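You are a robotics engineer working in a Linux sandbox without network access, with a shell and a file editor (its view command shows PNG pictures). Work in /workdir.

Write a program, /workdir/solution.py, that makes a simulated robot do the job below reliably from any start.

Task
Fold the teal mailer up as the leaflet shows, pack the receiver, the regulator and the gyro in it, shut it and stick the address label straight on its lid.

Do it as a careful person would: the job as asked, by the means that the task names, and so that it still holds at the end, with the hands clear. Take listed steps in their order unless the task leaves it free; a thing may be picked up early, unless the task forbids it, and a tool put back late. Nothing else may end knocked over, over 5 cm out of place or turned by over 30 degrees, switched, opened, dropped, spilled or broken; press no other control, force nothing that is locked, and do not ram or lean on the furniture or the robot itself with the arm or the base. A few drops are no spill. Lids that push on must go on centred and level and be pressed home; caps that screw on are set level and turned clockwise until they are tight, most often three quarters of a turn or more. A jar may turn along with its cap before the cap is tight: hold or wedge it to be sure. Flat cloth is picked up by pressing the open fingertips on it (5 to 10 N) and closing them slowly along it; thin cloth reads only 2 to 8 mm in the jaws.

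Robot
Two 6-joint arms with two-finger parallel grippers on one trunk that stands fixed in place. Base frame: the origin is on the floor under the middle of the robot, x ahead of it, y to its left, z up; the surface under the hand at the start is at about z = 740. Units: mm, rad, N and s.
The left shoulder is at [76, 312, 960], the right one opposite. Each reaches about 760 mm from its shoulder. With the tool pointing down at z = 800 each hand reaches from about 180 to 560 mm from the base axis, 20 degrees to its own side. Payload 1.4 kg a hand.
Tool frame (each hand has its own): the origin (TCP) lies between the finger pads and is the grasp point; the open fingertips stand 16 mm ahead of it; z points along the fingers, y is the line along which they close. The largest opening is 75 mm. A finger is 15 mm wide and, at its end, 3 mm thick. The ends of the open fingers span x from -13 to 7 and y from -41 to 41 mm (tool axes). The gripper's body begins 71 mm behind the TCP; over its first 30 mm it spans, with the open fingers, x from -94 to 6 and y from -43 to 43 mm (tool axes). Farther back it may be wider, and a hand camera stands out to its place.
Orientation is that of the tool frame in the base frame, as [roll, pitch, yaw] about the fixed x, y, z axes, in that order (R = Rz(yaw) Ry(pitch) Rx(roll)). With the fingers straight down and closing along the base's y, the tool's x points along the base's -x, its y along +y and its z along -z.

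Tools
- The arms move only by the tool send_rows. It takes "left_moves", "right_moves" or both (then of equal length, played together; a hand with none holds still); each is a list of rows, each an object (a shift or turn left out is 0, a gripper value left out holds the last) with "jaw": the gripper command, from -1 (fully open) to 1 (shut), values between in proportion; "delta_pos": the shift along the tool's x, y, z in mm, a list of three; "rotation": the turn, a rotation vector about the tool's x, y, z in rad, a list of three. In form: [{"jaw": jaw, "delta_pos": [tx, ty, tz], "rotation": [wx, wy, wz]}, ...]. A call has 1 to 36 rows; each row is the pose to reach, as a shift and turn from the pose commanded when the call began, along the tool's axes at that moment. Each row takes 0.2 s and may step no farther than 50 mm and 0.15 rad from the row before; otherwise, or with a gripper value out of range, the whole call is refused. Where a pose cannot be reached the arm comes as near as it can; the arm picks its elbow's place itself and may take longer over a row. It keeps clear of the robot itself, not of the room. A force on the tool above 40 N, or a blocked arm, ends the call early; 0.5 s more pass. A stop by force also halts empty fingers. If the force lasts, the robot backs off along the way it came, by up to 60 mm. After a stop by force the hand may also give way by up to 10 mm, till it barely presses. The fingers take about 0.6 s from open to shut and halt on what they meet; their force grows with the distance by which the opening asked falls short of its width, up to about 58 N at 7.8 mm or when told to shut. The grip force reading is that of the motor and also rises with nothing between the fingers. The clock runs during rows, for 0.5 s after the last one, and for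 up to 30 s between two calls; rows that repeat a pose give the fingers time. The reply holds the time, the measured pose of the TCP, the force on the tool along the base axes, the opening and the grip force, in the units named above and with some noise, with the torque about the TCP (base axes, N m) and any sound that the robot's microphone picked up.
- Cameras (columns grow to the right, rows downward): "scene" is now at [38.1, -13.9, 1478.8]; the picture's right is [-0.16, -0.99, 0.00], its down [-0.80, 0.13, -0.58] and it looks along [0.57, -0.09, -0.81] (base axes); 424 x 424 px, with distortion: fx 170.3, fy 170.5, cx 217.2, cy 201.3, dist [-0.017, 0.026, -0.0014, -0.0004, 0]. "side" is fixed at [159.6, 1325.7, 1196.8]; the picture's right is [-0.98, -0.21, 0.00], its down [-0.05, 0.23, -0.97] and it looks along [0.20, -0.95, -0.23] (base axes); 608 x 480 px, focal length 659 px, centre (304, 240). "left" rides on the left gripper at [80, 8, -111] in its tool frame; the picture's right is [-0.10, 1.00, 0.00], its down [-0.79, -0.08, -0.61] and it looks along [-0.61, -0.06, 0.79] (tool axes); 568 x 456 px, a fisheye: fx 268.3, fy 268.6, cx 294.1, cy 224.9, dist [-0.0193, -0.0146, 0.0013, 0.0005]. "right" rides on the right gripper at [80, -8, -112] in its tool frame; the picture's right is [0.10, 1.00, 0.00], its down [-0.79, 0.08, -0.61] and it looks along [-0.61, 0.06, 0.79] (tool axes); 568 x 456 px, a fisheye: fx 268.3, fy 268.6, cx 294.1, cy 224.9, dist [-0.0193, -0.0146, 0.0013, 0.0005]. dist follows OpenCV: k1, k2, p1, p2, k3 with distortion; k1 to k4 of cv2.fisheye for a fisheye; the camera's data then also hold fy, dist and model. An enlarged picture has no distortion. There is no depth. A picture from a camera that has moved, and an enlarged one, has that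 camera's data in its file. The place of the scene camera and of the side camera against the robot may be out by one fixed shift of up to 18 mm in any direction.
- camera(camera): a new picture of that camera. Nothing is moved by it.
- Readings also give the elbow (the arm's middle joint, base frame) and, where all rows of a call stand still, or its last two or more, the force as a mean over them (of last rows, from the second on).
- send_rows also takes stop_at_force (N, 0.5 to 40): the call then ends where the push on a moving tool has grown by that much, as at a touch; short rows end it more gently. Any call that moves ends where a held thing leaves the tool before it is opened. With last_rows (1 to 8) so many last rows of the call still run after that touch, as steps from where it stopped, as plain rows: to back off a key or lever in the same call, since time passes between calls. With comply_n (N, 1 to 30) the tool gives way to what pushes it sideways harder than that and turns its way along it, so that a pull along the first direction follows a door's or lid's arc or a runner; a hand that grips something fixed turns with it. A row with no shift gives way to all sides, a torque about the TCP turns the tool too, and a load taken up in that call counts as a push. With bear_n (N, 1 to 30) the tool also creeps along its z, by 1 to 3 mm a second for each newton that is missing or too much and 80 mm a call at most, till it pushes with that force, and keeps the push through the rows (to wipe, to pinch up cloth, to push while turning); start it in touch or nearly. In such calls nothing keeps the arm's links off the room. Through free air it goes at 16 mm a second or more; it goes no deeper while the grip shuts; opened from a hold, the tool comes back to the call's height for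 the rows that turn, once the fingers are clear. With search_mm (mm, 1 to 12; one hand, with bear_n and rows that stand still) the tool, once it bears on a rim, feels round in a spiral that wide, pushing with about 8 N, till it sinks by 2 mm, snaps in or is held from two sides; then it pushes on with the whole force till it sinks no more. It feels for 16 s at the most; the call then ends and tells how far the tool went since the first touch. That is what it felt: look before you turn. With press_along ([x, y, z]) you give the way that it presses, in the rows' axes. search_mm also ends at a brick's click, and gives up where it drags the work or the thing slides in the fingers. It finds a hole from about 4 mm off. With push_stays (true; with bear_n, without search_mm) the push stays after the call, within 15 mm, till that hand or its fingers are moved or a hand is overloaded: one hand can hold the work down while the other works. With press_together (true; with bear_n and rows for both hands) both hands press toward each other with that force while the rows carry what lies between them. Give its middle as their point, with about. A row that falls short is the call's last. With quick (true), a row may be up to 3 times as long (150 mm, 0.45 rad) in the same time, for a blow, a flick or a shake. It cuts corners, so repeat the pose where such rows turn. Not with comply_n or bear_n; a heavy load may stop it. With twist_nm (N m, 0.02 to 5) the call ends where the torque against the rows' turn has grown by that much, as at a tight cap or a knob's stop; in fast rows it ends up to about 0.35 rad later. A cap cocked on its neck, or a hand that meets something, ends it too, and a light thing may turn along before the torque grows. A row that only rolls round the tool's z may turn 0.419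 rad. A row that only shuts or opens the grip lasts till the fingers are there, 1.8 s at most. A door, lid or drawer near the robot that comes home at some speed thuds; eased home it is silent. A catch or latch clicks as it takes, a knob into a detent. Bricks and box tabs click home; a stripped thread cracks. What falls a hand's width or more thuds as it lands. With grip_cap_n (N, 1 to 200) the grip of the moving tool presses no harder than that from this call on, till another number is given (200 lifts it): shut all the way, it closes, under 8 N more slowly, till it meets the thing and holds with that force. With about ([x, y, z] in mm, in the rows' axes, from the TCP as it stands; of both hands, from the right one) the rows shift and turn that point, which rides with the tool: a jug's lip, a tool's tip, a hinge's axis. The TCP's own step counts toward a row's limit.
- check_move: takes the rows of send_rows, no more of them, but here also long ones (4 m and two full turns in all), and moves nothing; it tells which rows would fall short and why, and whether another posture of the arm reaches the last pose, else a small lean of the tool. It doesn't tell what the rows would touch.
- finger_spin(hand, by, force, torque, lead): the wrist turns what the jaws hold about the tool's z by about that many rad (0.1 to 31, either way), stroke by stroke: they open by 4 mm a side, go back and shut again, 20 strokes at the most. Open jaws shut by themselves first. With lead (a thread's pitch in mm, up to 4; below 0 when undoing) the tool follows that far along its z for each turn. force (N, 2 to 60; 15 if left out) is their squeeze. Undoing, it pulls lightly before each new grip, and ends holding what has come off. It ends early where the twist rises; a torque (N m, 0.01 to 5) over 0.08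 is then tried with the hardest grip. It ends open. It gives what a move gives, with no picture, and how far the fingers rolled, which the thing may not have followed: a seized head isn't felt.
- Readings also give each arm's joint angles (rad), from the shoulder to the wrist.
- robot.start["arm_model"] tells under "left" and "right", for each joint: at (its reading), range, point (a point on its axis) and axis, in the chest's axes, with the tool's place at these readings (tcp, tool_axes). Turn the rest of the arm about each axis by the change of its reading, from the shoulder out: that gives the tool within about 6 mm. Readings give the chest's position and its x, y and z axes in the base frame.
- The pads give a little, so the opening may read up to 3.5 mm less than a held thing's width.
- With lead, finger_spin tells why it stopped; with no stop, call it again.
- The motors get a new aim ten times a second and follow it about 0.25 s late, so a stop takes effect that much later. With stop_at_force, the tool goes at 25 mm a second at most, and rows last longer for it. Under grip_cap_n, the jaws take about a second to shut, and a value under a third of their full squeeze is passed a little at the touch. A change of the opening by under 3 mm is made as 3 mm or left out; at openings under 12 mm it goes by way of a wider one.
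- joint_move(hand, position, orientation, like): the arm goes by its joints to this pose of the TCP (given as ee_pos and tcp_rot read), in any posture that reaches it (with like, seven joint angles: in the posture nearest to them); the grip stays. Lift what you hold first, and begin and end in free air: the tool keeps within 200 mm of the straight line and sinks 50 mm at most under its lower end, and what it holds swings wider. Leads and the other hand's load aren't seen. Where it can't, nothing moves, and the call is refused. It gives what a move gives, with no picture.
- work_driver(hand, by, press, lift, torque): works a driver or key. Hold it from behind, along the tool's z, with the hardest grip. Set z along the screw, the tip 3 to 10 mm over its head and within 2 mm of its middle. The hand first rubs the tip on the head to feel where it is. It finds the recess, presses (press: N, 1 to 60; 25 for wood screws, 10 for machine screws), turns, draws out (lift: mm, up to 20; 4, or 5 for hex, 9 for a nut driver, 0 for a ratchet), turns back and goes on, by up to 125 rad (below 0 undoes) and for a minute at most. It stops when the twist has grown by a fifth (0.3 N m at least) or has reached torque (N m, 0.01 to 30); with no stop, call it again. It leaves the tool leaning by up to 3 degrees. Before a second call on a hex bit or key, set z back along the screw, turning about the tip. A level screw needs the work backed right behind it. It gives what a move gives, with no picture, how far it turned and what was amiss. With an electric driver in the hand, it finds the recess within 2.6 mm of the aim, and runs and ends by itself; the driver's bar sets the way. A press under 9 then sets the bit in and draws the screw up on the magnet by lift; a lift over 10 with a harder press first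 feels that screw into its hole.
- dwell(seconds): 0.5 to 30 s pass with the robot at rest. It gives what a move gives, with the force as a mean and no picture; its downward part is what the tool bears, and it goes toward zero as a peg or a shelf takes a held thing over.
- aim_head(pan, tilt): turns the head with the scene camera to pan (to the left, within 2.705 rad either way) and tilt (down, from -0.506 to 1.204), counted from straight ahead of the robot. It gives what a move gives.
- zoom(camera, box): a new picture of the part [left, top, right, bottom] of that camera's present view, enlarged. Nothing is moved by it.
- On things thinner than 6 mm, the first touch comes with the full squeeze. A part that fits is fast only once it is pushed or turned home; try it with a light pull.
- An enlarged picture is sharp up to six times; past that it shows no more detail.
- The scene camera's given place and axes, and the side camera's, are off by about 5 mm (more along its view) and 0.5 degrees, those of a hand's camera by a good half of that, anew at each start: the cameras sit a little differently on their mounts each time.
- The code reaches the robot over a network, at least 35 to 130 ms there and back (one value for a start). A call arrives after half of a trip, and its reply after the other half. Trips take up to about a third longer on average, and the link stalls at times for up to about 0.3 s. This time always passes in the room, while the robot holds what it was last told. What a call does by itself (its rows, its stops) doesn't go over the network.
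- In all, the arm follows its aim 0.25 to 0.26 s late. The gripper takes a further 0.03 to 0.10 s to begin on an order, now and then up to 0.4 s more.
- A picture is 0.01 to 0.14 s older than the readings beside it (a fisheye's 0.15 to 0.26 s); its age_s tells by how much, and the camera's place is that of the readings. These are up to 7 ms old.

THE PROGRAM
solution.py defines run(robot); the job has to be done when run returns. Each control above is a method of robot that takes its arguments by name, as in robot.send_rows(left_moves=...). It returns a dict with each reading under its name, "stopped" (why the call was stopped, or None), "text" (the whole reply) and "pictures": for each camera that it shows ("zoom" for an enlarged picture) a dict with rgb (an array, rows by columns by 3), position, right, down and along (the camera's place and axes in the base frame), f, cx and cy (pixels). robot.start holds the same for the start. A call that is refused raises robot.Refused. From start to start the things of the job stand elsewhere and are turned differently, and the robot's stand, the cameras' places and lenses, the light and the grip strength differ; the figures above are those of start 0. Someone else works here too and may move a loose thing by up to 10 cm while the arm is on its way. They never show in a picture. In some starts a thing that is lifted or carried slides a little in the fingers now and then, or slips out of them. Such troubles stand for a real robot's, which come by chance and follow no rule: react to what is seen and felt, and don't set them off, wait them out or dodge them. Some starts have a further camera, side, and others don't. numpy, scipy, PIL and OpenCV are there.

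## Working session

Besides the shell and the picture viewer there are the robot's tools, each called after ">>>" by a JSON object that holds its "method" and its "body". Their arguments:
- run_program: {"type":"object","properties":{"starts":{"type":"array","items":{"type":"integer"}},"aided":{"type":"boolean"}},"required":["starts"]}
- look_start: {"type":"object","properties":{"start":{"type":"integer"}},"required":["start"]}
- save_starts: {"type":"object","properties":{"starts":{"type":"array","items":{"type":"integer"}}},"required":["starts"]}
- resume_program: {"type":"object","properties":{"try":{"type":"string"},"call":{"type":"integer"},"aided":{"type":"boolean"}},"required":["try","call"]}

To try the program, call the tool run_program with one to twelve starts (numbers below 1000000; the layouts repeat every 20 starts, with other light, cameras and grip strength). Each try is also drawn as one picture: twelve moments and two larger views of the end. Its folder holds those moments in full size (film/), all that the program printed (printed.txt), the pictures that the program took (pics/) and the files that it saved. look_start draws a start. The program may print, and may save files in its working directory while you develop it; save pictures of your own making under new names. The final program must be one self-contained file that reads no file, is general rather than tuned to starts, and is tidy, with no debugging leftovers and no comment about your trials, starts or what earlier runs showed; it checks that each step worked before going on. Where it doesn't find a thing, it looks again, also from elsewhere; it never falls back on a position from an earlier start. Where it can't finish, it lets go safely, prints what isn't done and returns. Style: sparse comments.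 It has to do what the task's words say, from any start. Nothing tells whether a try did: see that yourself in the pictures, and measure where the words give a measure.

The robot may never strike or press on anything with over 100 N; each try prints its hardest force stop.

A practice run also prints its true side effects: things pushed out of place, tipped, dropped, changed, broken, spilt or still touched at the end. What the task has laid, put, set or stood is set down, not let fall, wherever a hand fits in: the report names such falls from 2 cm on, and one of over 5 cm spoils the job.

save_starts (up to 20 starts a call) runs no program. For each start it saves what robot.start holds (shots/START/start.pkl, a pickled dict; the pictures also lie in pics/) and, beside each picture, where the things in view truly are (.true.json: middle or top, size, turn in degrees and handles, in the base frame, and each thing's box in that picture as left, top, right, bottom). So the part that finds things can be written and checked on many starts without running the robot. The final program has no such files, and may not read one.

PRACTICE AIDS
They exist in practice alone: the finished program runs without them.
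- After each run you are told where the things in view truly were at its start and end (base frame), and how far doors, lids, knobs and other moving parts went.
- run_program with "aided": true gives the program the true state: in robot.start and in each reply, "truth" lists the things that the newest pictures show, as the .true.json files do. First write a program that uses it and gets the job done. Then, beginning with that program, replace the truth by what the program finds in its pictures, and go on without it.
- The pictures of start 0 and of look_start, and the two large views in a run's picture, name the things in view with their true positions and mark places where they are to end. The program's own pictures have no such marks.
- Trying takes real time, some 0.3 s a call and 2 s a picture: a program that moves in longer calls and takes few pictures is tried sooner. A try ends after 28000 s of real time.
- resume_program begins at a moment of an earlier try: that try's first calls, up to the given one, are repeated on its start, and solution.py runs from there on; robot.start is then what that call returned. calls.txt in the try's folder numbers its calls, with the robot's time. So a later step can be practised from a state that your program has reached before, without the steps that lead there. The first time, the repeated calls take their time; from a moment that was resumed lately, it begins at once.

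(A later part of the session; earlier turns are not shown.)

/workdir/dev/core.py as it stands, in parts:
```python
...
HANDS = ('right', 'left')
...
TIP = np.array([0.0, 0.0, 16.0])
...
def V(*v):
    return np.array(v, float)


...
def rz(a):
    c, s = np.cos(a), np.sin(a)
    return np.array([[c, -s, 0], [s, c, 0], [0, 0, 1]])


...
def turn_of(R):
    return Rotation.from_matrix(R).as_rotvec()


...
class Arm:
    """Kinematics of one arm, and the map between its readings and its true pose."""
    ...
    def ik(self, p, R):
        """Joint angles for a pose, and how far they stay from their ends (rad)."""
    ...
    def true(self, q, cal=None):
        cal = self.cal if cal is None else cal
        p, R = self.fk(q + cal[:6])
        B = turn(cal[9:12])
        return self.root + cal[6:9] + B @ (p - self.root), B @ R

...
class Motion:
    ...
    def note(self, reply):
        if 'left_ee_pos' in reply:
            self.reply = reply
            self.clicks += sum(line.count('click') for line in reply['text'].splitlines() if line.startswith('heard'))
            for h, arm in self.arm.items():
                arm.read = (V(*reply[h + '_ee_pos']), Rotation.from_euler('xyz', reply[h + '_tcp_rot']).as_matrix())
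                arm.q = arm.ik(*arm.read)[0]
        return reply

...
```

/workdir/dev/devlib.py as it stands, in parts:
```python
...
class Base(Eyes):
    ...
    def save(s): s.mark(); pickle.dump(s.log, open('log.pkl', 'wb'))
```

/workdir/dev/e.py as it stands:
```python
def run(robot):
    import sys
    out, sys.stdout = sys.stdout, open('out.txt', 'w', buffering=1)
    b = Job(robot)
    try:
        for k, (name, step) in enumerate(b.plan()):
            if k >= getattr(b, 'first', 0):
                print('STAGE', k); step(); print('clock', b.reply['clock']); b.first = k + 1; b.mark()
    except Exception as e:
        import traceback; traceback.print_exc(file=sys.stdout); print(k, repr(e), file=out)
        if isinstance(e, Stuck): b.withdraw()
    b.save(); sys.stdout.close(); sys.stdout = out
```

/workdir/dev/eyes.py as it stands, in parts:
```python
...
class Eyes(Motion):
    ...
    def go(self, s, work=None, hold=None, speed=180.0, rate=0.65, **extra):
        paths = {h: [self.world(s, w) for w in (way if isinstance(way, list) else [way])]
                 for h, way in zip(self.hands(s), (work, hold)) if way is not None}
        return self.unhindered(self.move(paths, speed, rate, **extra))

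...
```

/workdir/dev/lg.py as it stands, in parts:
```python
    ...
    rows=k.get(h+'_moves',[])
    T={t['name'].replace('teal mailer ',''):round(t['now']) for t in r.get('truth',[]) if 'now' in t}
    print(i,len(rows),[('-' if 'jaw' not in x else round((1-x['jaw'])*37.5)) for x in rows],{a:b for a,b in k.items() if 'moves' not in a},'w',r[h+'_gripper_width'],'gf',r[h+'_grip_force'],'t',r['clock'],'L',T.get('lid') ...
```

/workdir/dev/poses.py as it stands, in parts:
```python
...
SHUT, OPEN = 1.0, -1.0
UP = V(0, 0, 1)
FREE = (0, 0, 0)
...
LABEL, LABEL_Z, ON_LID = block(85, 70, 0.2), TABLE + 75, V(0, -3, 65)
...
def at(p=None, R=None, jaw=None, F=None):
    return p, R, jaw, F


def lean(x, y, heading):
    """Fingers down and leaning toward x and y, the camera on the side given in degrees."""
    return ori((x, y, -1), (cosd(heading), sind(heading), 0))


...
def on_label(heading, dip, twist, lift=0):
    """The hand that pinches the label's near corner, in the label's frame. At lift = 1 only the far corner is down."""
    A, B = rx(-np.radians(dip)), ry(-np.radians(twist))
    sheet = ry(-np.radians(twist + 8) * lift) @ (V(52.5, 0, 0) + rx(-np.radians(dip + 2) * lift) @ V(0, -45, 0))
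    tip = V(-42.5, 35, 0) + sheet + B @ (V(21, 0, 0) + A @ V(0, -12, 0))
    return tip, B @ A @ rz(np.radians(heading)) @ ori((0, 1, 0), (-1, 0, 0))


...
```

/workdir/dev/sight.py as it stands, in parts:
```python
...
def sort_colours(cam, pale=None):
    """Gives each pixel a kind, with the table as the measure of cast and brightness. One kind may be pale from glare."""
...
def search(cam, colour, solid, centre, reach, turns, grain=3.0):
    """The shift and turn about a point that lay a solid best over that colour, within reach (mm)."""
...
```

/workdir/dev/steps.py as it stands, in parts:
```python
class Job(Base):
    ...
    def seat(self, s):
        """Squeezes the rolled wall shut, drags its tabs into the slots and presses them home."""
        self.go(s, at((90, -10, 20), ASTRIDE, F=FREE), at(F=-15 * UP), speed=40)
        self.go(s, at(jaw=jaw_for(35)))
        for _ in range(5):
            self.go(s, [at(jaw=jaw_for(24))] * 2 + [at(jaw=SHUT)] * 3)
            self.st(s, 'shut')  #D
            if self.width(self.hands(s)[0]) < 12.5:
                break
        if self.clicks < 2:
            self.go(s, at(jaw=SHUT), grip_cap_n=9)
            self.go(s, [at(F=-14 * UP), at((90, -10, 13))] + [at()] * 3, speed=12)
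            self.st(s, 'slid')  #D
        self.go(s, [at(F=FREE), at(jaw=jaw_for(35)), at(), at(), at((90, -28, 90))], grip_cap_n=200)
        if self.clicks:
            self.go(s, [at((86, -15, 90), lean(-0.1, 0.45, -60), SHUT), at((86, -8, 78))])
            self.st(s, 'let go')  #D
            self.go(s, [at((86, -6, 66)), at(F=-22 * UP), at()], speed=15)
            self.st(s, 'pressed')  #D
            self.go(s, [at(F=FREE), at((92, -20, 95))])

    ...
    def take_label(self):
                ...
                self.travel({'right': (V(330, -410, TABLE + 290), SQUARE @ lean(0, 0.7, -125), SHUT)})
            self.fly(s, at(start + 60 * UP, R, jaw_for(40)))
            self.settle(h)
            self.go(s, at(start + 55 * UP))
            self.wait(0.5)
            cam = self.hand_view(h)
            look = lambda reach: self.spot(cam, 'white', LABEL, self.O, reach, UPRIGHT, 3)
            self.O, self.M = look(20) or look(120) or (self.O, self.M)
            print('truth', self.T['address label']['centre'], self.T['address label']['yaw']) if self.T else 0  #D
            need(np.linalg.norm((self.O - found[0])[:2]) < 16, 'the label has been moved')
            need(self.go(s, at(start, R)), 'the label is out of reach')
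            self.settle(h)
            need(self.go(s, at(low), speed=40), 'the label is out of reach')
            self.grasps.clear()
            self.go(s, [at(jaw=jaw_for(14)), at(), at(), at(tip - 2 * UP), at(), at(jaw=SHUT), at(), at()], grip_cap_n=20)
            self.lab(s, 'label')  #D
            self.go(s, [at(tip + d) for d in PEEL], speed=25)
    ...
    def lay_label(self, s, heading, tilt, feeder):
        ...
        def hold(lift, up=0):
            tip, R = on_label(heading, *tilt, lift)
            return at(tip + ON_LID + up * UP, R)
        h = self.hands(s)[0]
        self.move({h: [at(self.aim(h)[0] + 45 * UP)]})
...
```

View /workdir/pics/a.png

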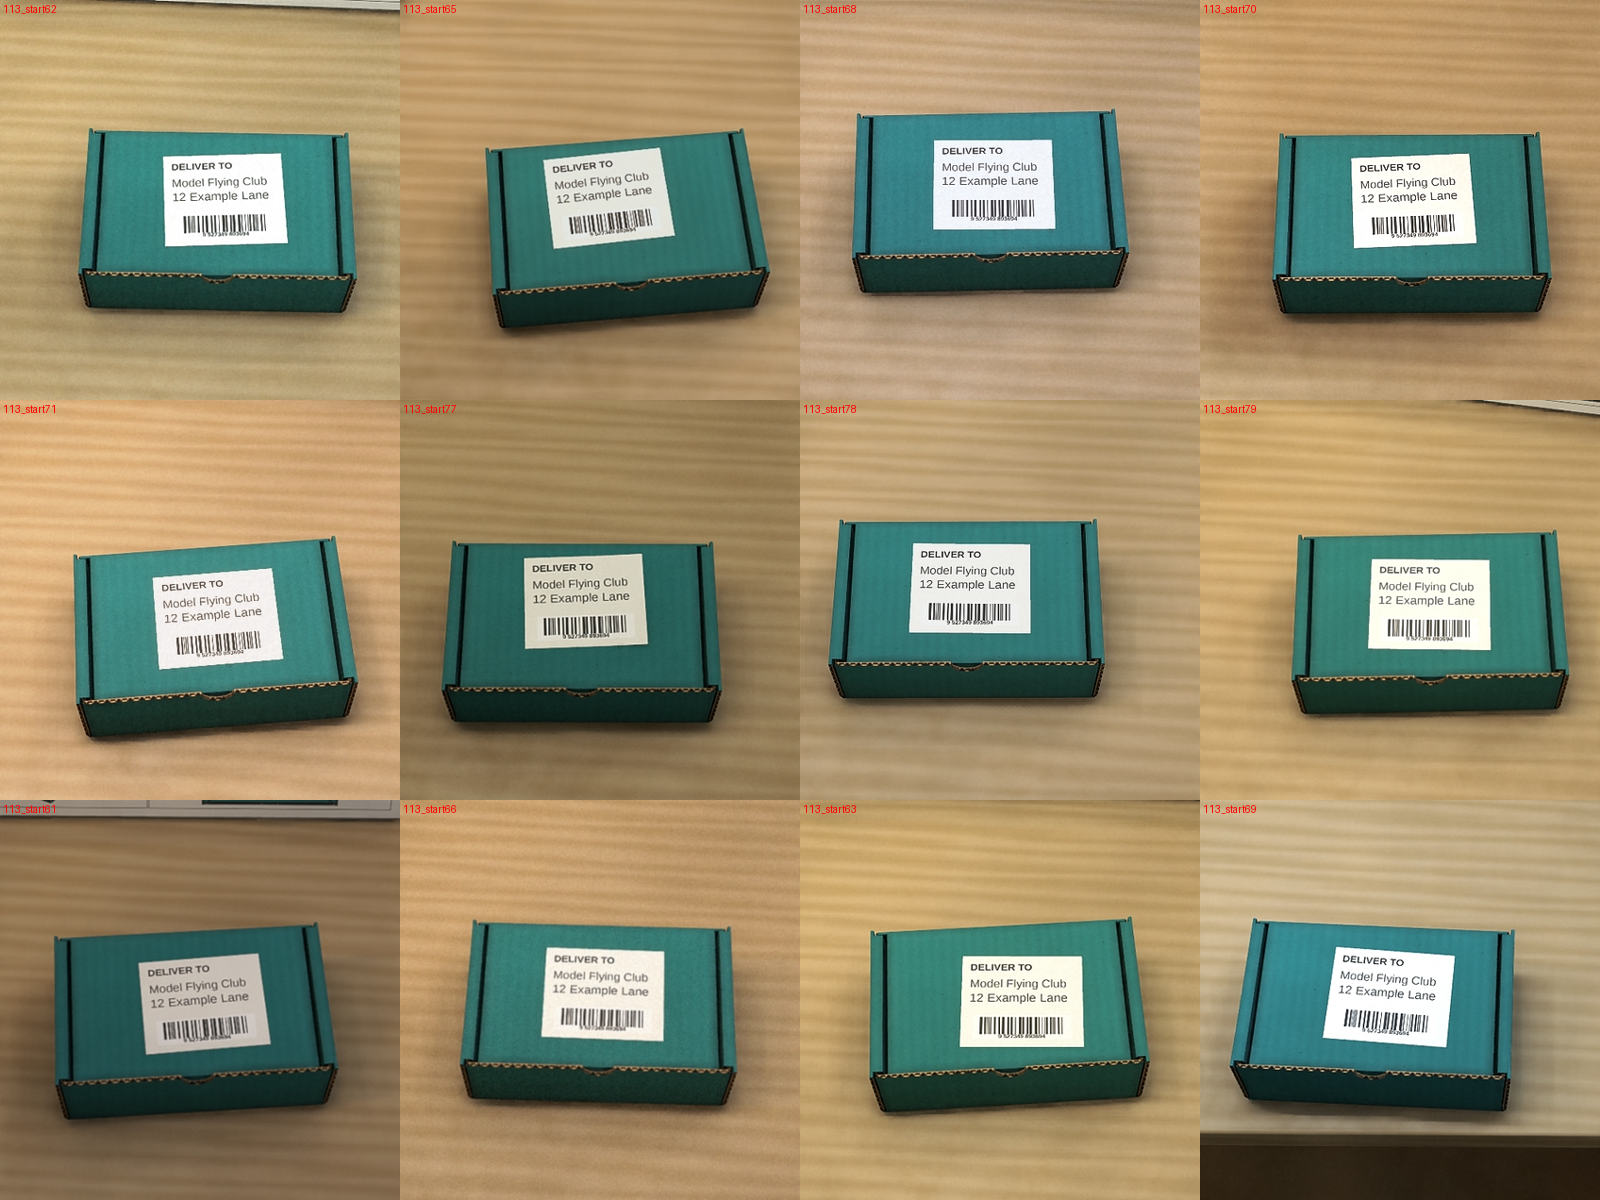

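```bash
cd /workdir; ./mont runs/113_start77 8 190 $(ls runs/113_start77/pics | grep 'zoom.png' | sed -n '4,200p' | sed 's/^/pics\//' | tr '\n' ' '); grep zoom runs/113_start77/calls.txt | awk '{printf "%s:%s ", $1,$2}'; echo; grep zoom runs/113_start70/calls.txt | awk '{printf "%s:%s ", $1,$2}'
```

```text
(1520, 1140) 48
4:4.2 38:45.1 40:46.2 42:51.4 47:58.8 49:62.3 65:106.7 78:142.8 85:162.5 97:197.3 99:200.9 104:212.0 147:319.9 149:322.6 154:334.4 190:430.8 192:434.0 193:434.2 194:434.4 195:434.7 206:455.3 212:467.1 223:484.9 229:496.1 236:506.9 243:520.4 254:540.4 260:553.5 261:553.8 263:556.6 268:568.4 282:613.8 284:616.4 309:697.4 314:704.2 332:741.3 334:744.5 335:744.7 336:745.0 347:765.2 349:770.5 364:825.2 365:825.4 369:831.3 371:834.5 372:834.8 373:835.1 384:856.0 386:861.3 401:916.2 402:916.4 
4:4.5 38:43.8 40:44.9 42:49.3 58:91.3 71:126.8 78:146.4 90:181.2 92:184.7 97:195.3 142:304.4 144:306.9 149:316.9 198:426.2 200:429.4 201:429.5 202:429.7 213:445.6 219:456.8 230:472.9 236:483.6 247:499.9 253:511.9 254:512.0 256:514.6 261:524.9 275:568.8 277:571.3 302:649.8 307:656.2 325:693.5 327:696.6 328:696.8 329:697.0 340:718.2 342:723.4 357:777.9 358:778.0 
```

View /workdir/pics/a.png

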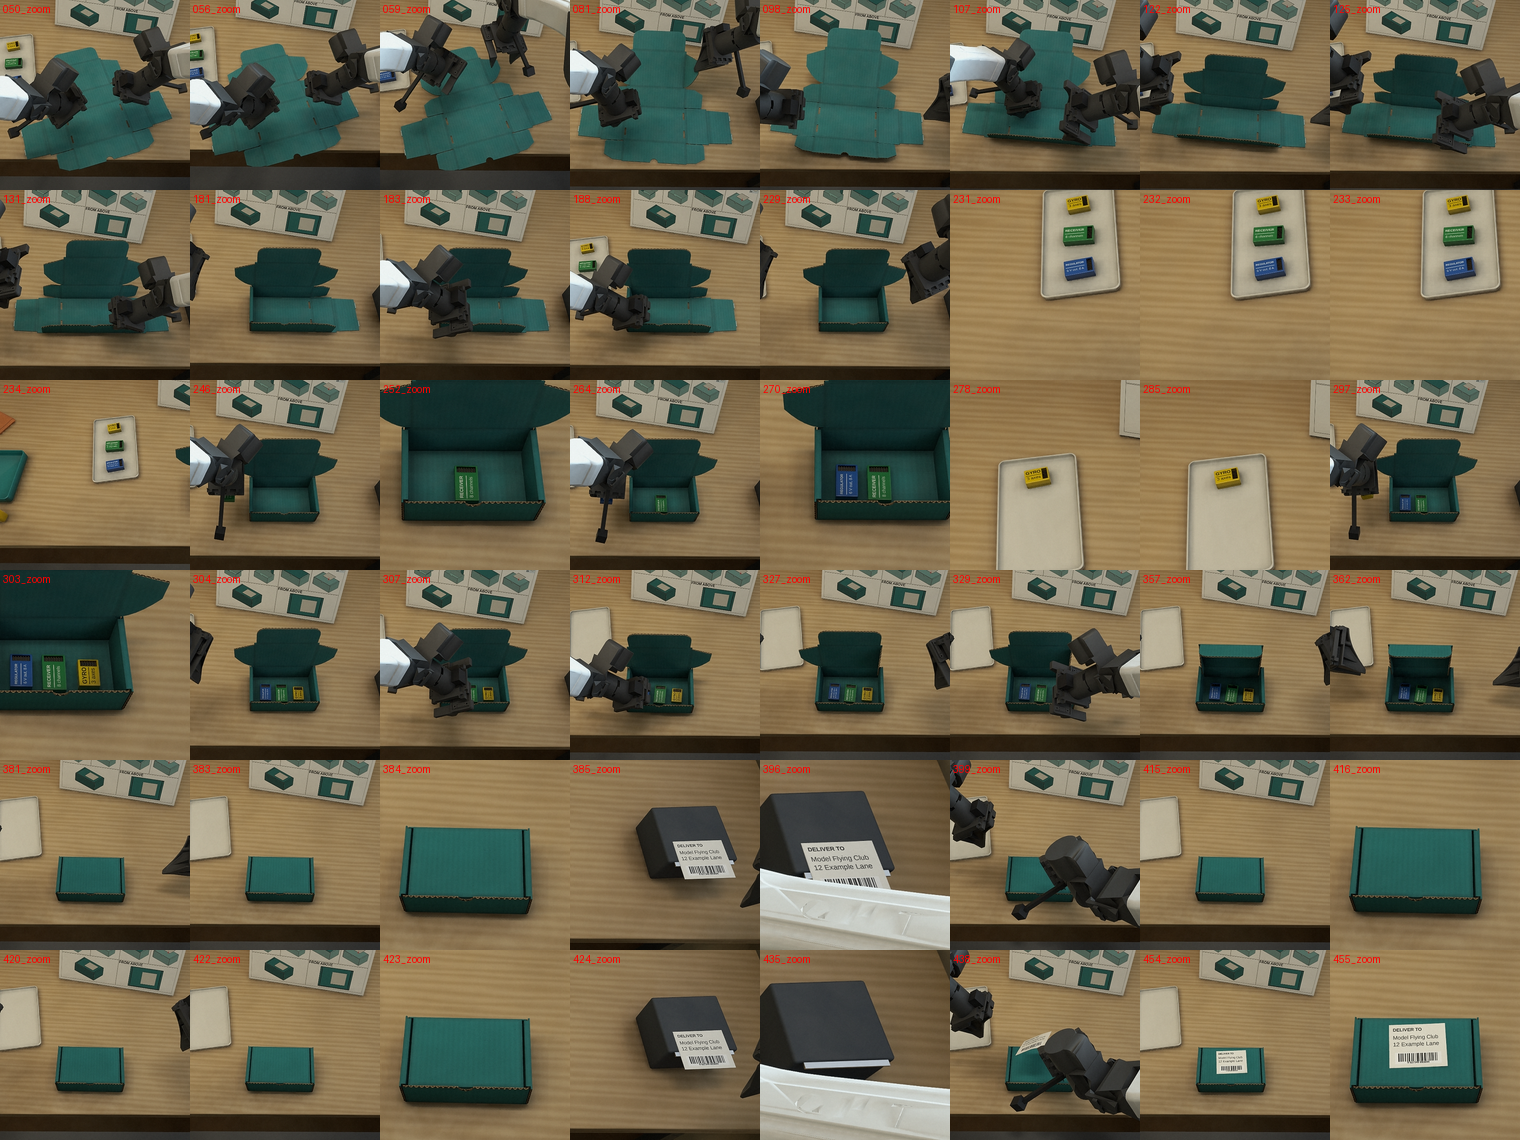

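```bash
cd /workdir; ls runs/113_start77/pics | grep png | grep -v zoom | tr '\n' ' ' | cut -c300-; echo; cat dev/v5.py; cat dev/rp.py
```

```text
8_left.png 276_left.png 283_left.png 291_left.png 360_right.png 380_right.png 389_right.png 428_right.png 

import sys,pickle
exec(''.join(open(f'/workdir/dev/{n}.py').read() for n in ('core','box','sight')))
from PIL import Image
PAL=np.array([[200,160,110],[90,90,90],[0,170,170],[0,200,0],[0,0,255],[255,255,0],[255,255,255]],np.uint8)
out=[]
for a in sys.argv[2:]:
    s,c=a.split(':'); log=pickle.load(open(f'/workdir/runs/{int(sys.argv[1]):03d}_start{s}/log.pkl','rb'))
    k=int(c)-1
    while log[k][0] not in('zoom','camera'): k-=1
    rgb=np.array(list(log[k][2]['pictures'].values())[0]['rgb']); c=sort_colours({'rgb':rgb}); print(rgb.shape, {t['name'][12:]:round(t['now']) for t in log[k][2]['truth'] if 'now' in t and abs(t['now'])>1})
    out.append(np.vstack([cv2.resize(rgb,(600,600)),cv2.resize(PAL[c['kinds']],(600,600),interpolation=0)]))
Image.fromarray(np.hstack(out)).save('/workdir/pics/a.png')
"""replay logged replies through the present sight code: rp.py RUN START FROMSTAGE TOSTAGE [steps file]"""
import sys,glob,pickle,base64,re,os,io,contextlib
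run,start,a,b=map(int,sys.argv[1:5]); d=f'/workdir/runs/{run:03d}_start{start}'
marks=sorted(int(re.findall(r'state(\d+)',f)[0]) for f in glob.glob(d+'/state*.pkl'))
for m in marks:
    st=pickle.load(open(f'{d}/state{m}.pkl','rb'))
    if st['vars'].get('first')==a: break
STATE=base64.b64encode(pickle.dumps(st))
src=''.join(open(f'/workdir/dev/{n}.py').read() for n in ('core','box','sight','poses','eyes','devlib',sys.argv[5] if len(sys.argv)>5 else 'steps'))
exec(compile(src,'all','exec'))
log=pickle.load(open(d+'/log.pkl','rb'))
class End(Exception): pass
class R:
    start=log[m-1][2]; k=m
    def __getattr__(s,n):
        def f(**kw):
            while s.k<len(log) and log[s.k][0]!=n:
                if n in('zoom','camera'): raise End(f'{s.k} {n} {log[s.k][0]}')
                s.k+=1
            if s.k>=len(log): raise End('end')
            s.k+=1; return log[s.k-1][2]
        return f
os.chdir('/tmp')
if 'left_ee_pos' not in R.start: R.start=[l[2] for l in log[:m] if 'left_ee_pos' in l[2]][-1]
j=Job(R()); j.mark=lambda:0
j.st=lambda s,tag='',*a,**k: Base.st(j,s,tag) if tag in('located',) else 0
try:
    for k,(n,s) in enumerate(j.plan()):
        if a<=k<=b: s()
except (End,Stuck) as e: print('END',repr(e))
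```

```bash
cd /workdir; cat > dev/v6.py <<'E'
import sys,glob
exec(''.join(open(f'/workdir/dev/{n}.py').read() for n in ('core','box','sight')))
from PIL import Image
PAL=np.array([[200,160,110],[90,90,90],[0,170,170],[0,200,0],[0,0,255],[255,255,0],[255,255,255]],np.uint8)
out=[]
for f in sys.argv[1:]:
    rgb=np.array(Image.open('/workdir/runs/'+f).convert('RGB')); c=sort_colours({'rgb':rgb})
    out.append(np.vstack([cv2.resize(rgb,(400,321)),cv2.resize(PAL[c['kinds']],(400,321),interpolation=0)]))
Image.fromarray(np.hstack(out)).save('/workdir/pics/a.png')
E
python3 dev/v6.py 113_start77/pics/{276_left,283_left,389_right,428_right}.png; cat runs/113_start77/pics/276_left.json | head -c 700
```

```text
{"position": [598.5, 384.1, 833.4], "right": [0.948, 0.1764, 0.2648], "down": [-0.196, -0.3321, 0.9227], "along": [0.2507, -0.9266, -0.2803], "f": 268.3, "cx": 294.1, "cy": 224.9, "fy": 268.6, "dist": [-0.0193, -0.0146, 0.0013, 0.0005], "model": "fisheye", "age_s": 0.247}
```

View /workdir/pics/a.png

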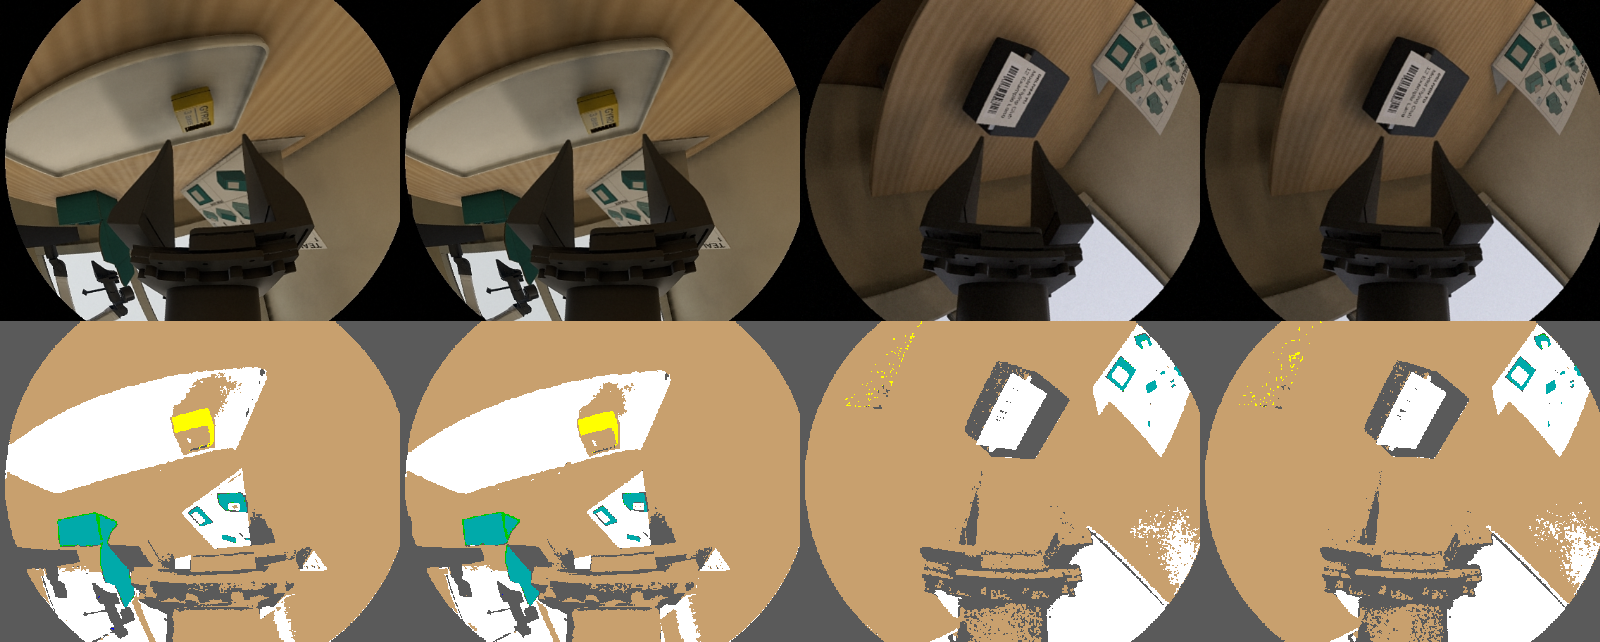

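```bash
cd /workdir; for s in 40 43 44 49 52 53 54 55 56; do echo "== $s $(grep '^label' runs/112_start$s/out.txt | sed 's/np.float64([0-9.]*)//')"; sed -n '/STAGE 9/,$p' runs/112_start$s/out.txt | grep -B1 -A9 '^truth' | grep -v 'locate\|-0\.[0-9]* [0-9]* 0\.[0-9]*$' | sed -E 's/ (L|T|F|B|R..?|L..?)=[-0-9]+//g; s/ box.*//; s/(F [-0-9,]+( w[0-9]+)?) [lr] .*/\1/' | tr '\n' '|' | cut -c1-330; echo;  sed -n '/STAGE 9/,$p' runs/112_start$s/out.txt | grep -A1 -E 'over|laid' | sed -E 's/ (L|T|F|B|R..?|L..?)=[-0-9]+//g; s/(F [-0-9,]+( w[0-9]+)?) [lr] .* box/\1 box/' | grep -v '^--\|MARK' | tr '\n' '|'; echo; done
```

```text
== 40 label (, -1, 40, (10, 10), (25, 30))
  spot white [ 351.4 -432.6  830.4] -108.9 0.65 100 0.9|truth [354.0, -434.0, 815.0] -109.0|[326] label  l 28,-24,3 d 3,2,1 F 5,-4,1|   label [427.4 -59.5  79. ] -24.0 0 [815.0, 825.0]|[328] peeled  l 21,-40,46 d -1,4,20 F -2,3,-1|   label [423.1 -75.2 103. ] -26.0 27 [822.0, 867.0]|[336] over  l 3,-18,136 d -1,-1,4 F 0,-1,2|   

[336] over  l 3,-18,136 d -1,-1,4 F 0,-1,2 box -3,-8,1 0|   label [ 16.8   8.6 103. ] -2.0 47 [805.0, 883.0]|[338] laid  l 26,-23,80 d -1,-1,0 F 0,0,2 box -3,-7,1 -1|   label [ 1.6  7.9 74. ] 0.0 2 [803.0, 827.0]|
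== 43 label (, -1, 70, (10, 10), (10, 20))
  spot white [ 283.7 -336.9  820.1] -28.2 0.59 62 0.56|truth [272.0, -309.0, 815.0] -116.0|[325] label  l 32,-19,4 d -2,-3,0 F 2,0,1|   label [ 327.7 -101.5   79. ] -28.0 0 [815.0, 825.0]|[327] peeled  l 21,-36,58 d -1,-1,7 F -1,2,-2|   label [ 326.9 -122.5  115. ] -30.0 27 [834.0, 878.0]|[335] over  l 20,-25,117 d -2,1,2 F 0,0,

[335] over  l 20,-25,117 d -2,1,2 F 0,0,1 box -2,-10,1 0|   label [ 9.7 -7.3 94. ] -2.0 33 [808.0, 863.0]|[337] laid  l 31,-24,74 d -2,-1,1 F 1,0,0 box -2,-9,1 0|   label [ 3.8 -5.1 71. ] 0.0 3 [803.0, 820.0]|
== 44 label (, 1, 30, (42, 30), (25, 35))
  spot white [ 325.9 -469.2  816.9] -93.8 0.92 104 0.94|truth [328.0, -466.0, 815.0] -94.0|[323] label  r 22,-20,17 d 2,1,-1 F 1,-1,0|   label [458. -40.  88.] -4.0 0 [815.0, 843.0]|[325] peeled  r 14,-35,78 d 0,1,-1 F -1,1,-2|   label [457. -60. 119.] 2.0 56 [817.0, 904.0]|  spot white [ 325.6 -472.8  815.6] -96.3 0.53 31 0.28|

[333] over  r -5,-20,143 d 1,1,1 F 0,-1,2 box 1,0,1 -1|   label [-20.   2. 110.] 8.0 51 [810.0, 893.0]|[335] laid  r 26,-24,80 d -2,0,2 F 0,-1,0 box 1,0,1 0|   label [ 0.  2. 76.] 3.0 1 [804.0, 830.0]|
== 49 label (, -1, 70, (10, 10), (10, 20))
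  spot white [ 425.8 -298.3  826.1] -89.1 0.71 79 0.81|truth [433.0, -299.0, 815.0] -89.0|[333] label  l 31,-20,3 d -1,-2,1 F 0,1,0|   label [344.2  64.   79. ] 0.0 0 [815.0, 825.0]|[335] peeled  l 21,-34,62 d -1,-3,4 F -2,1,-1|   label [352.9  48.8 122. ] -2.0 25 [842.0, 884.0]|[343] over  l 21,-24,118 d -2,0,1 F 0,0,2|   label

[343] over  l 21,-24,118 d -2,0,1 F 0,0,2 box -5,-6,1 1|   label [14.  -0.2 93. ] -4.0 33 [807.0, 861.0]|[345] laid  l 27,-25,75 d 2,0,0 F 0,-2,0 box -5,-5,1 1|   label [14.  -1.2 69. ] -3.0 2 [803.0, 818.0]|
== 52 label (, -1, 70, (10, 10), (10, 20))
  spot white [ 443.  -377.8  824.6] -57.7 0.88 99 0.93|truth [442.0, -373.0, 815.0] -59.0|[335] label  l 28,-23,5 d 2,1,-1 F 0,-1,0|   label [371.4  75.5  79. ] 30.0 0 [815.0, 825.0]|[337] peeled  l 20,-38,58 d 0,1,8 F 0,0,-1|   label [384.2  66.3 115. ] 29.0 25 [835.0, 877.0]|[345] over  l 19,-24,116 d -1,1,3 F 0,-1,1|   label 

[345] over  l 19,-24,116 d -1,1,3 F 0,-1,1 box -3,-10,1 1|   label [ 7.   1.9 94. ] -5.0 34 [807.0, 863.0]|[347] laid  l 29,-22,74 d 0,-2,0 F 1,-1,2 box -3,-10,1 1|   label [ 3.1  5.9 71. ] -2.0 4 [804.0, 821.0]|
== 53 label (, -1, 60, (10, 10), (15, 20))
  spot white [ 327.1 -347.7  827.7] -113.6 0.68 88 0.81|truth [341.0, -354.0, 815.0] -115.0|[336] label  l 30,-20,2 d 0,-2,2 F 1,-1,1|   label [349.7 -36.9  79. ] -24.0 0 [815.0, 825.0]|[338] peeled  l 19,-33,61 d 1,-3,5 F -1,3,-2|   label [352.  -53.9 120. ] -26.0 26 [840.0, 882.0]|[346] over  l 17,-22,123 d 0,-1,1 F 0,0,1|   l

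[346] over  l 17,-22,123 d 0,-1,1 F 0,0,1 box -2,7,1 1|   label [17.   1.3 96. ] -5.0 36 [807.0, 867.0]|[348] laid  l 32,-23,75 d -3,-1,0 F 1,-1,2 box -2,7,1 -0|   label [ 7.9  2.3 70. ] -2.0 2 [802.0, 820.0]|
== 54 label (, 1, 10, (18, 20), (25, 35))
  spot white [ 406.1 -432.8  813.9] -80.2 0.88 103 0.94|truth [410.0, -433.0, 815.0] -81.0|[321] label  r 32,-21,11 d -4,0,-2 F 1,-3,0|   label [421.  40.  82.] 11.0 1 [815.0, 832.0]|[323] peeled  r 21,-36,74 d -2,-1,-3 F 1,1,-2|   label [418.  22. 124.] 14.0 36 [835.0, 895.0]|

[334] over  r -6,-19,145 d 2,0,-1 F 1,0,2 box 3,1,1 1|   label [-29.   3. 110.] 4.0 49 [811.0, 892.0]|[336] laid  r 25,-22,83 d 0,-2,-1 F -2,0,1 box 3,1,1 2|   label [-8.9  3.2 75. ] 1.0 2 [804.0, 829.0]|
== 55 label (, -1, 90, (18, 20), (5, 20))
  spot white [ 246.2 -329.6  824.4] -97.8 0.69 94 0.69|truth [252.0, -333.0, 815.0] -98.0|[322] label  l 31,-23,8 d -3,1,1 F 2,-1,1|   label [ 328.5 -152.4   82. ] -11.0 0 [815.0, 831.0]|[324] peeled  l 18,-34,64 d 1,-3,7 F -3,2,-2|   label [ 333.8 -165.7  114. ] -13.0 37 [823.0, 886.0]|[332] over  l 23,-25,113 d -2,1,2 F 0,0,0|

[332] over  l 23,-25,113 d -2,1,2 F 0,0,0 box 0,4,1 1|   label [10.8 -3.6 90. ] -2.0 31 [806.0, 857.0]|[334] laid  l 32,-27,72 d -3,2,2 F -1,-1,1 box 0,4,1 -0|   label [ 6.9 -4.2 68. ] 0.0 2 [802.0, 816.0]|
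== 56 label (, -1, 40, (26, 10), (25, 35))
  spot white [ 314.7 -440.9  828.2] -112.2 0.85 103 0.92|truth [306.0, -448.0, 815.0] -115.0|[327] label  l 24,-21,26 d 5,0,-19 F 0,0,0|   label [439.1 -56.3  91. ] -22.0 20 [815.0, 850.0]|[329] peeled  l 21,-36,61 d -1,0,8 F -2,2,0|   label [431.3 -70.5 114. ] -25.0 38 [825.0, 884.0]|[337] over  l -4,-19,144 d 0,0,0 F -1,0,1|  

[337] over  l -4,-19,144 d 0,0,0 F -1,0,1 box 8,2,1 -1|   label [ 17.9   3.3 112. ] -3.0 51 [812.0, 894.0]|[339] laid  l 25,-24,79 d -1,0,2 F 0,-1,2 box 8,2,1 -1|   label [-0.1  3.  76. ] 1.0 1 [804.0, 830.0]|
```

```bash
cd /workdir; cat > dev/t27.py <<'E'
import sys,glob,pickle,re
exec(''.join(open(f'/workdir/dev/{n}.py').read()+'\n' for n in ('core','box','sight','poses')))
np.set_printoptions(precision=1,suppress=True)
for s in map(int,sys.argv[2].split(',')):
    d=f'/workdir/runs/{int(sys.argv[1]):03d}_start{s}'; txt=open(d+'/out.txt').read().replace('np.float64','')
    txt=txt[txt.rindex('\nlabel ('):]; plan=eval(txt.split('\n')[1][6:]); _,sd,heading,take,lay=plan
    log=pickle.load(open(d+'/log.pkl','rb')); n=lambda tag:int(re.search(r'\[(\d+)\] '+tag,txt)[1])
    st=pickle.load(open(f'{d}/state{n("over")}.pkl','rb')); h=HANDS[::sd][0]; arm=Arm(h); arm.__dict__.update(st['arm'][h])
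    def pose(k):
        r=[l[2] for l in log[:k] if 'left_ee_pos' in l[2]][-1]
        p,R=arm.true(arm.ik(V(*r[h+'_ee_pos']),Rotation.from_euler('xyz',r[h+'_tcp_rot']).as_matrix())[0]); return p+R@TIP,R
    line=txt[:txt.index('\ntruth')].split('\n')[-1]; v=[float(x) for x in re.findall(r'-?\d+\.?\d*',line)]
    S=V(sd,1,1); L=rz(np.radians(v[3])); O,M=st['vars']['O'],st['vars']['M']
    p,R=pose(n('label')); tip,Q=on_label(heading,*take); e1=np.degrees(turn_of(R@(L*S@Q*V(1,sd,1)).T)); d1=L.T@(p-v[:3])-S*tip
    p,R=pose(n('laid')); tip,Q=on_label(heading,*lay); e2=np.degrees(turn_of(R@(M*S@Q*V(1,sd,1)).T)); d2=M.T@(p-O)-S*(tip+ON_LID)
    T={t['name']:t for l in log for t in l[2].get('truth',[])}; m,t=T['teal mailer'],T['address label']
    end=rz(-np.radians(m['yaw']))@(V(*t['centre'])-m['centre'])
    last=[float(x) for x in re.findall(r'-?\d+\.?\d*',[l for l in txt.split('\n') if 'spot white' in l][-1])]
    fs=pickle.load(open(sorted(glob.glob(d+'/state*.pkl'),key=lambda f:int(re.findall(r'state(\d+)',f)[0]))[-1],'rb'))['vars']
    print(s,sd,heading,take,lay,'pinch',L.T@e1,d1[:2],'lay',M.T@e2,d2[:2],'pred',round(e2[2]-e1[2],1),(d2-d1)[:2],'| end',t['yaw']-m['yaw'],round(last[3]-np.degrees(np.arctan2(fs['M'][1,0],fs['M'][0,0])),1),end[:2])
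E
python3 dev/t27.py 112 40,41,44,46,47,49,52,53,54,55,56
```

```text
40 -1 40 (10, 10) (25, 30) pinch [ 0.3 -0.6 -0.9] [ 2.6 -1.8] lay [ 0.6  0.3 -0.2] [-0.8  1.2] pred 0.7 [-3.4  2.9] | end 0.0 -0.1 [-0.5  7.1]
41 -1 90 (18, 10) (5, 20) pinch [-0.4 -0.3  0.4] [-1.1  0.8] lay [0.4 0.9 0.2] [-5.6  0.1] pred -0.2 [-4.5 -0.8] | end -2.0 -2.0 [ 2.8 -3.2]
44 1 30 (42, 30) (25, 35) pinch [-0.8  1.2 -0.9] [-1.8 -1.3] lay [-0.1 -0.1 -0.1] [ 1.9 -0.3] pred 0.9 [3.8 1. ] | end 3.0 3.0 [3.  1.9]
46 -1 90 (10, 30) (5, 20) pinch [-0.1 -0.9 -0.6] [ 1.  -1.2] lay [-1.7  1.2 -0.2] [-3.4 -4.5] pred 0.4 [-4.3 -3.3] | end -1.0 -1.2 [ 1.1 -3. ]
47 -1 90 (10, 30) (5, 20) pinch [ 0.  -0.2 -0.4] [ 2.1 -0.4] lay [-0.4  0.7  0.1] [-4.8 -2.3] pred 0.5 [-6.8 -1.9] | end 1.0 0.9 [1.1 3. ]
49 -1 70 (10, 10) (10, 20) pinch [-0.3 -0.   0. ] [-0.5  1.5] lay [-0.3 -0.  -0.4] [ 2.1 -0.2] pred -0.5 [ 2.7 -1.7] | end -2.0 -2.2 [13. -0.]
52 -1 70 (10, 10) (10, 20) pinch [ 0.4 -0.  -0.5] [ 2.  -0.8] lay [-0.4  0.2 -0.2] [0.  2.4] pred 0.4 [-2.   3.2] | end -2.0 -1.7 [1.1 6. ]
53 -1 60 (10, 10) (15, 20) pinch [-0.5 -0.3  0.1] [-0.2  1.7] lay [-0.3  0.6  0.1] [-2.9  1.3] pred -0.0 [-2.8 -0.5] | end -2.0 -1.5 [6.9 3.2]
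54 1 10 (18, 20) (25, 35) pinch [-0.2  0.5 -0.3] [3.6 0.4] lay [ 0.4  0.1 -0.3] [0.3 1.7] pred 0.0 [-3.3  1.3] | end 0.0 0.6 [-5.9  4.1]
55 -1 90 (18, 20) (5, 20) pinch [-0.8 -0.4 -1.2] [-2.9 -1.3] lay [-0.1  0.8 -0.2] [-2.6 -2.1] pred 0.9 [ 0.2 -0.8] | end 0.0 -0.6 [ 5.9 -4.2]
56 -1 40 (26, 10) (25, 35) pinch [ 0.9 -1.8 -0.9] [5.5 0. ] lay [-0.1 -0.1 -0.4] [-0.8 -0.3] pred 0.5 [-6.4 -0.3] | end 1.0 1.7 [-3.1  3.9]
```

```bash
cd /workdir; python3 - <<'E'
def sub(f,a,b):
    f='dev/'+f+'.py'; s=open(f).read(); assert s.count(a)==1,(f,a,s.count(a)); open(f,'w').write(s.replace(a,b))
sub('steps','''            self.go(s, [at((86, -15, 90), lean(-0.1, 0.45, -60), SHUT), at((86, -8, 78))])
            self.st(s, 'let go')  #D
            self.go(s, [at((86, -6, 66)), at(F=-22 * UP), at()], speed=15)
            self.st(s, 'pressed')  #D
''','''            self.go(s, at((86, -15, 90), lean(-0.1, 0.45, -60), SHUT))
            for x in (86, 82):
                self.go(s, [at(F=FREE), at((x, -8, 78))])
                self.st(s, 'let go')  #D
                self.go(s, [at((x, -6, 66)), at(F=-22 * UP), at()], speed=15)
                self.st(s, 'pressed')  #D
''')
sub('steps','''            return at(tip + ON_LID + up * UP, R)
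''','''            return at(DRIFT[1] @ tip + DRIFT[0] + ON_LID + up * UP, DRIFT[1] @ R)
''')
sub('poses','''PEEL = ''','''DRIFT = V(3.5, -2, 0), rz(np.radians(-1))  # allows for the label's give in the grip
PEEL = ''')
E
./mk dev/e.py
```

```text
(no output)
```

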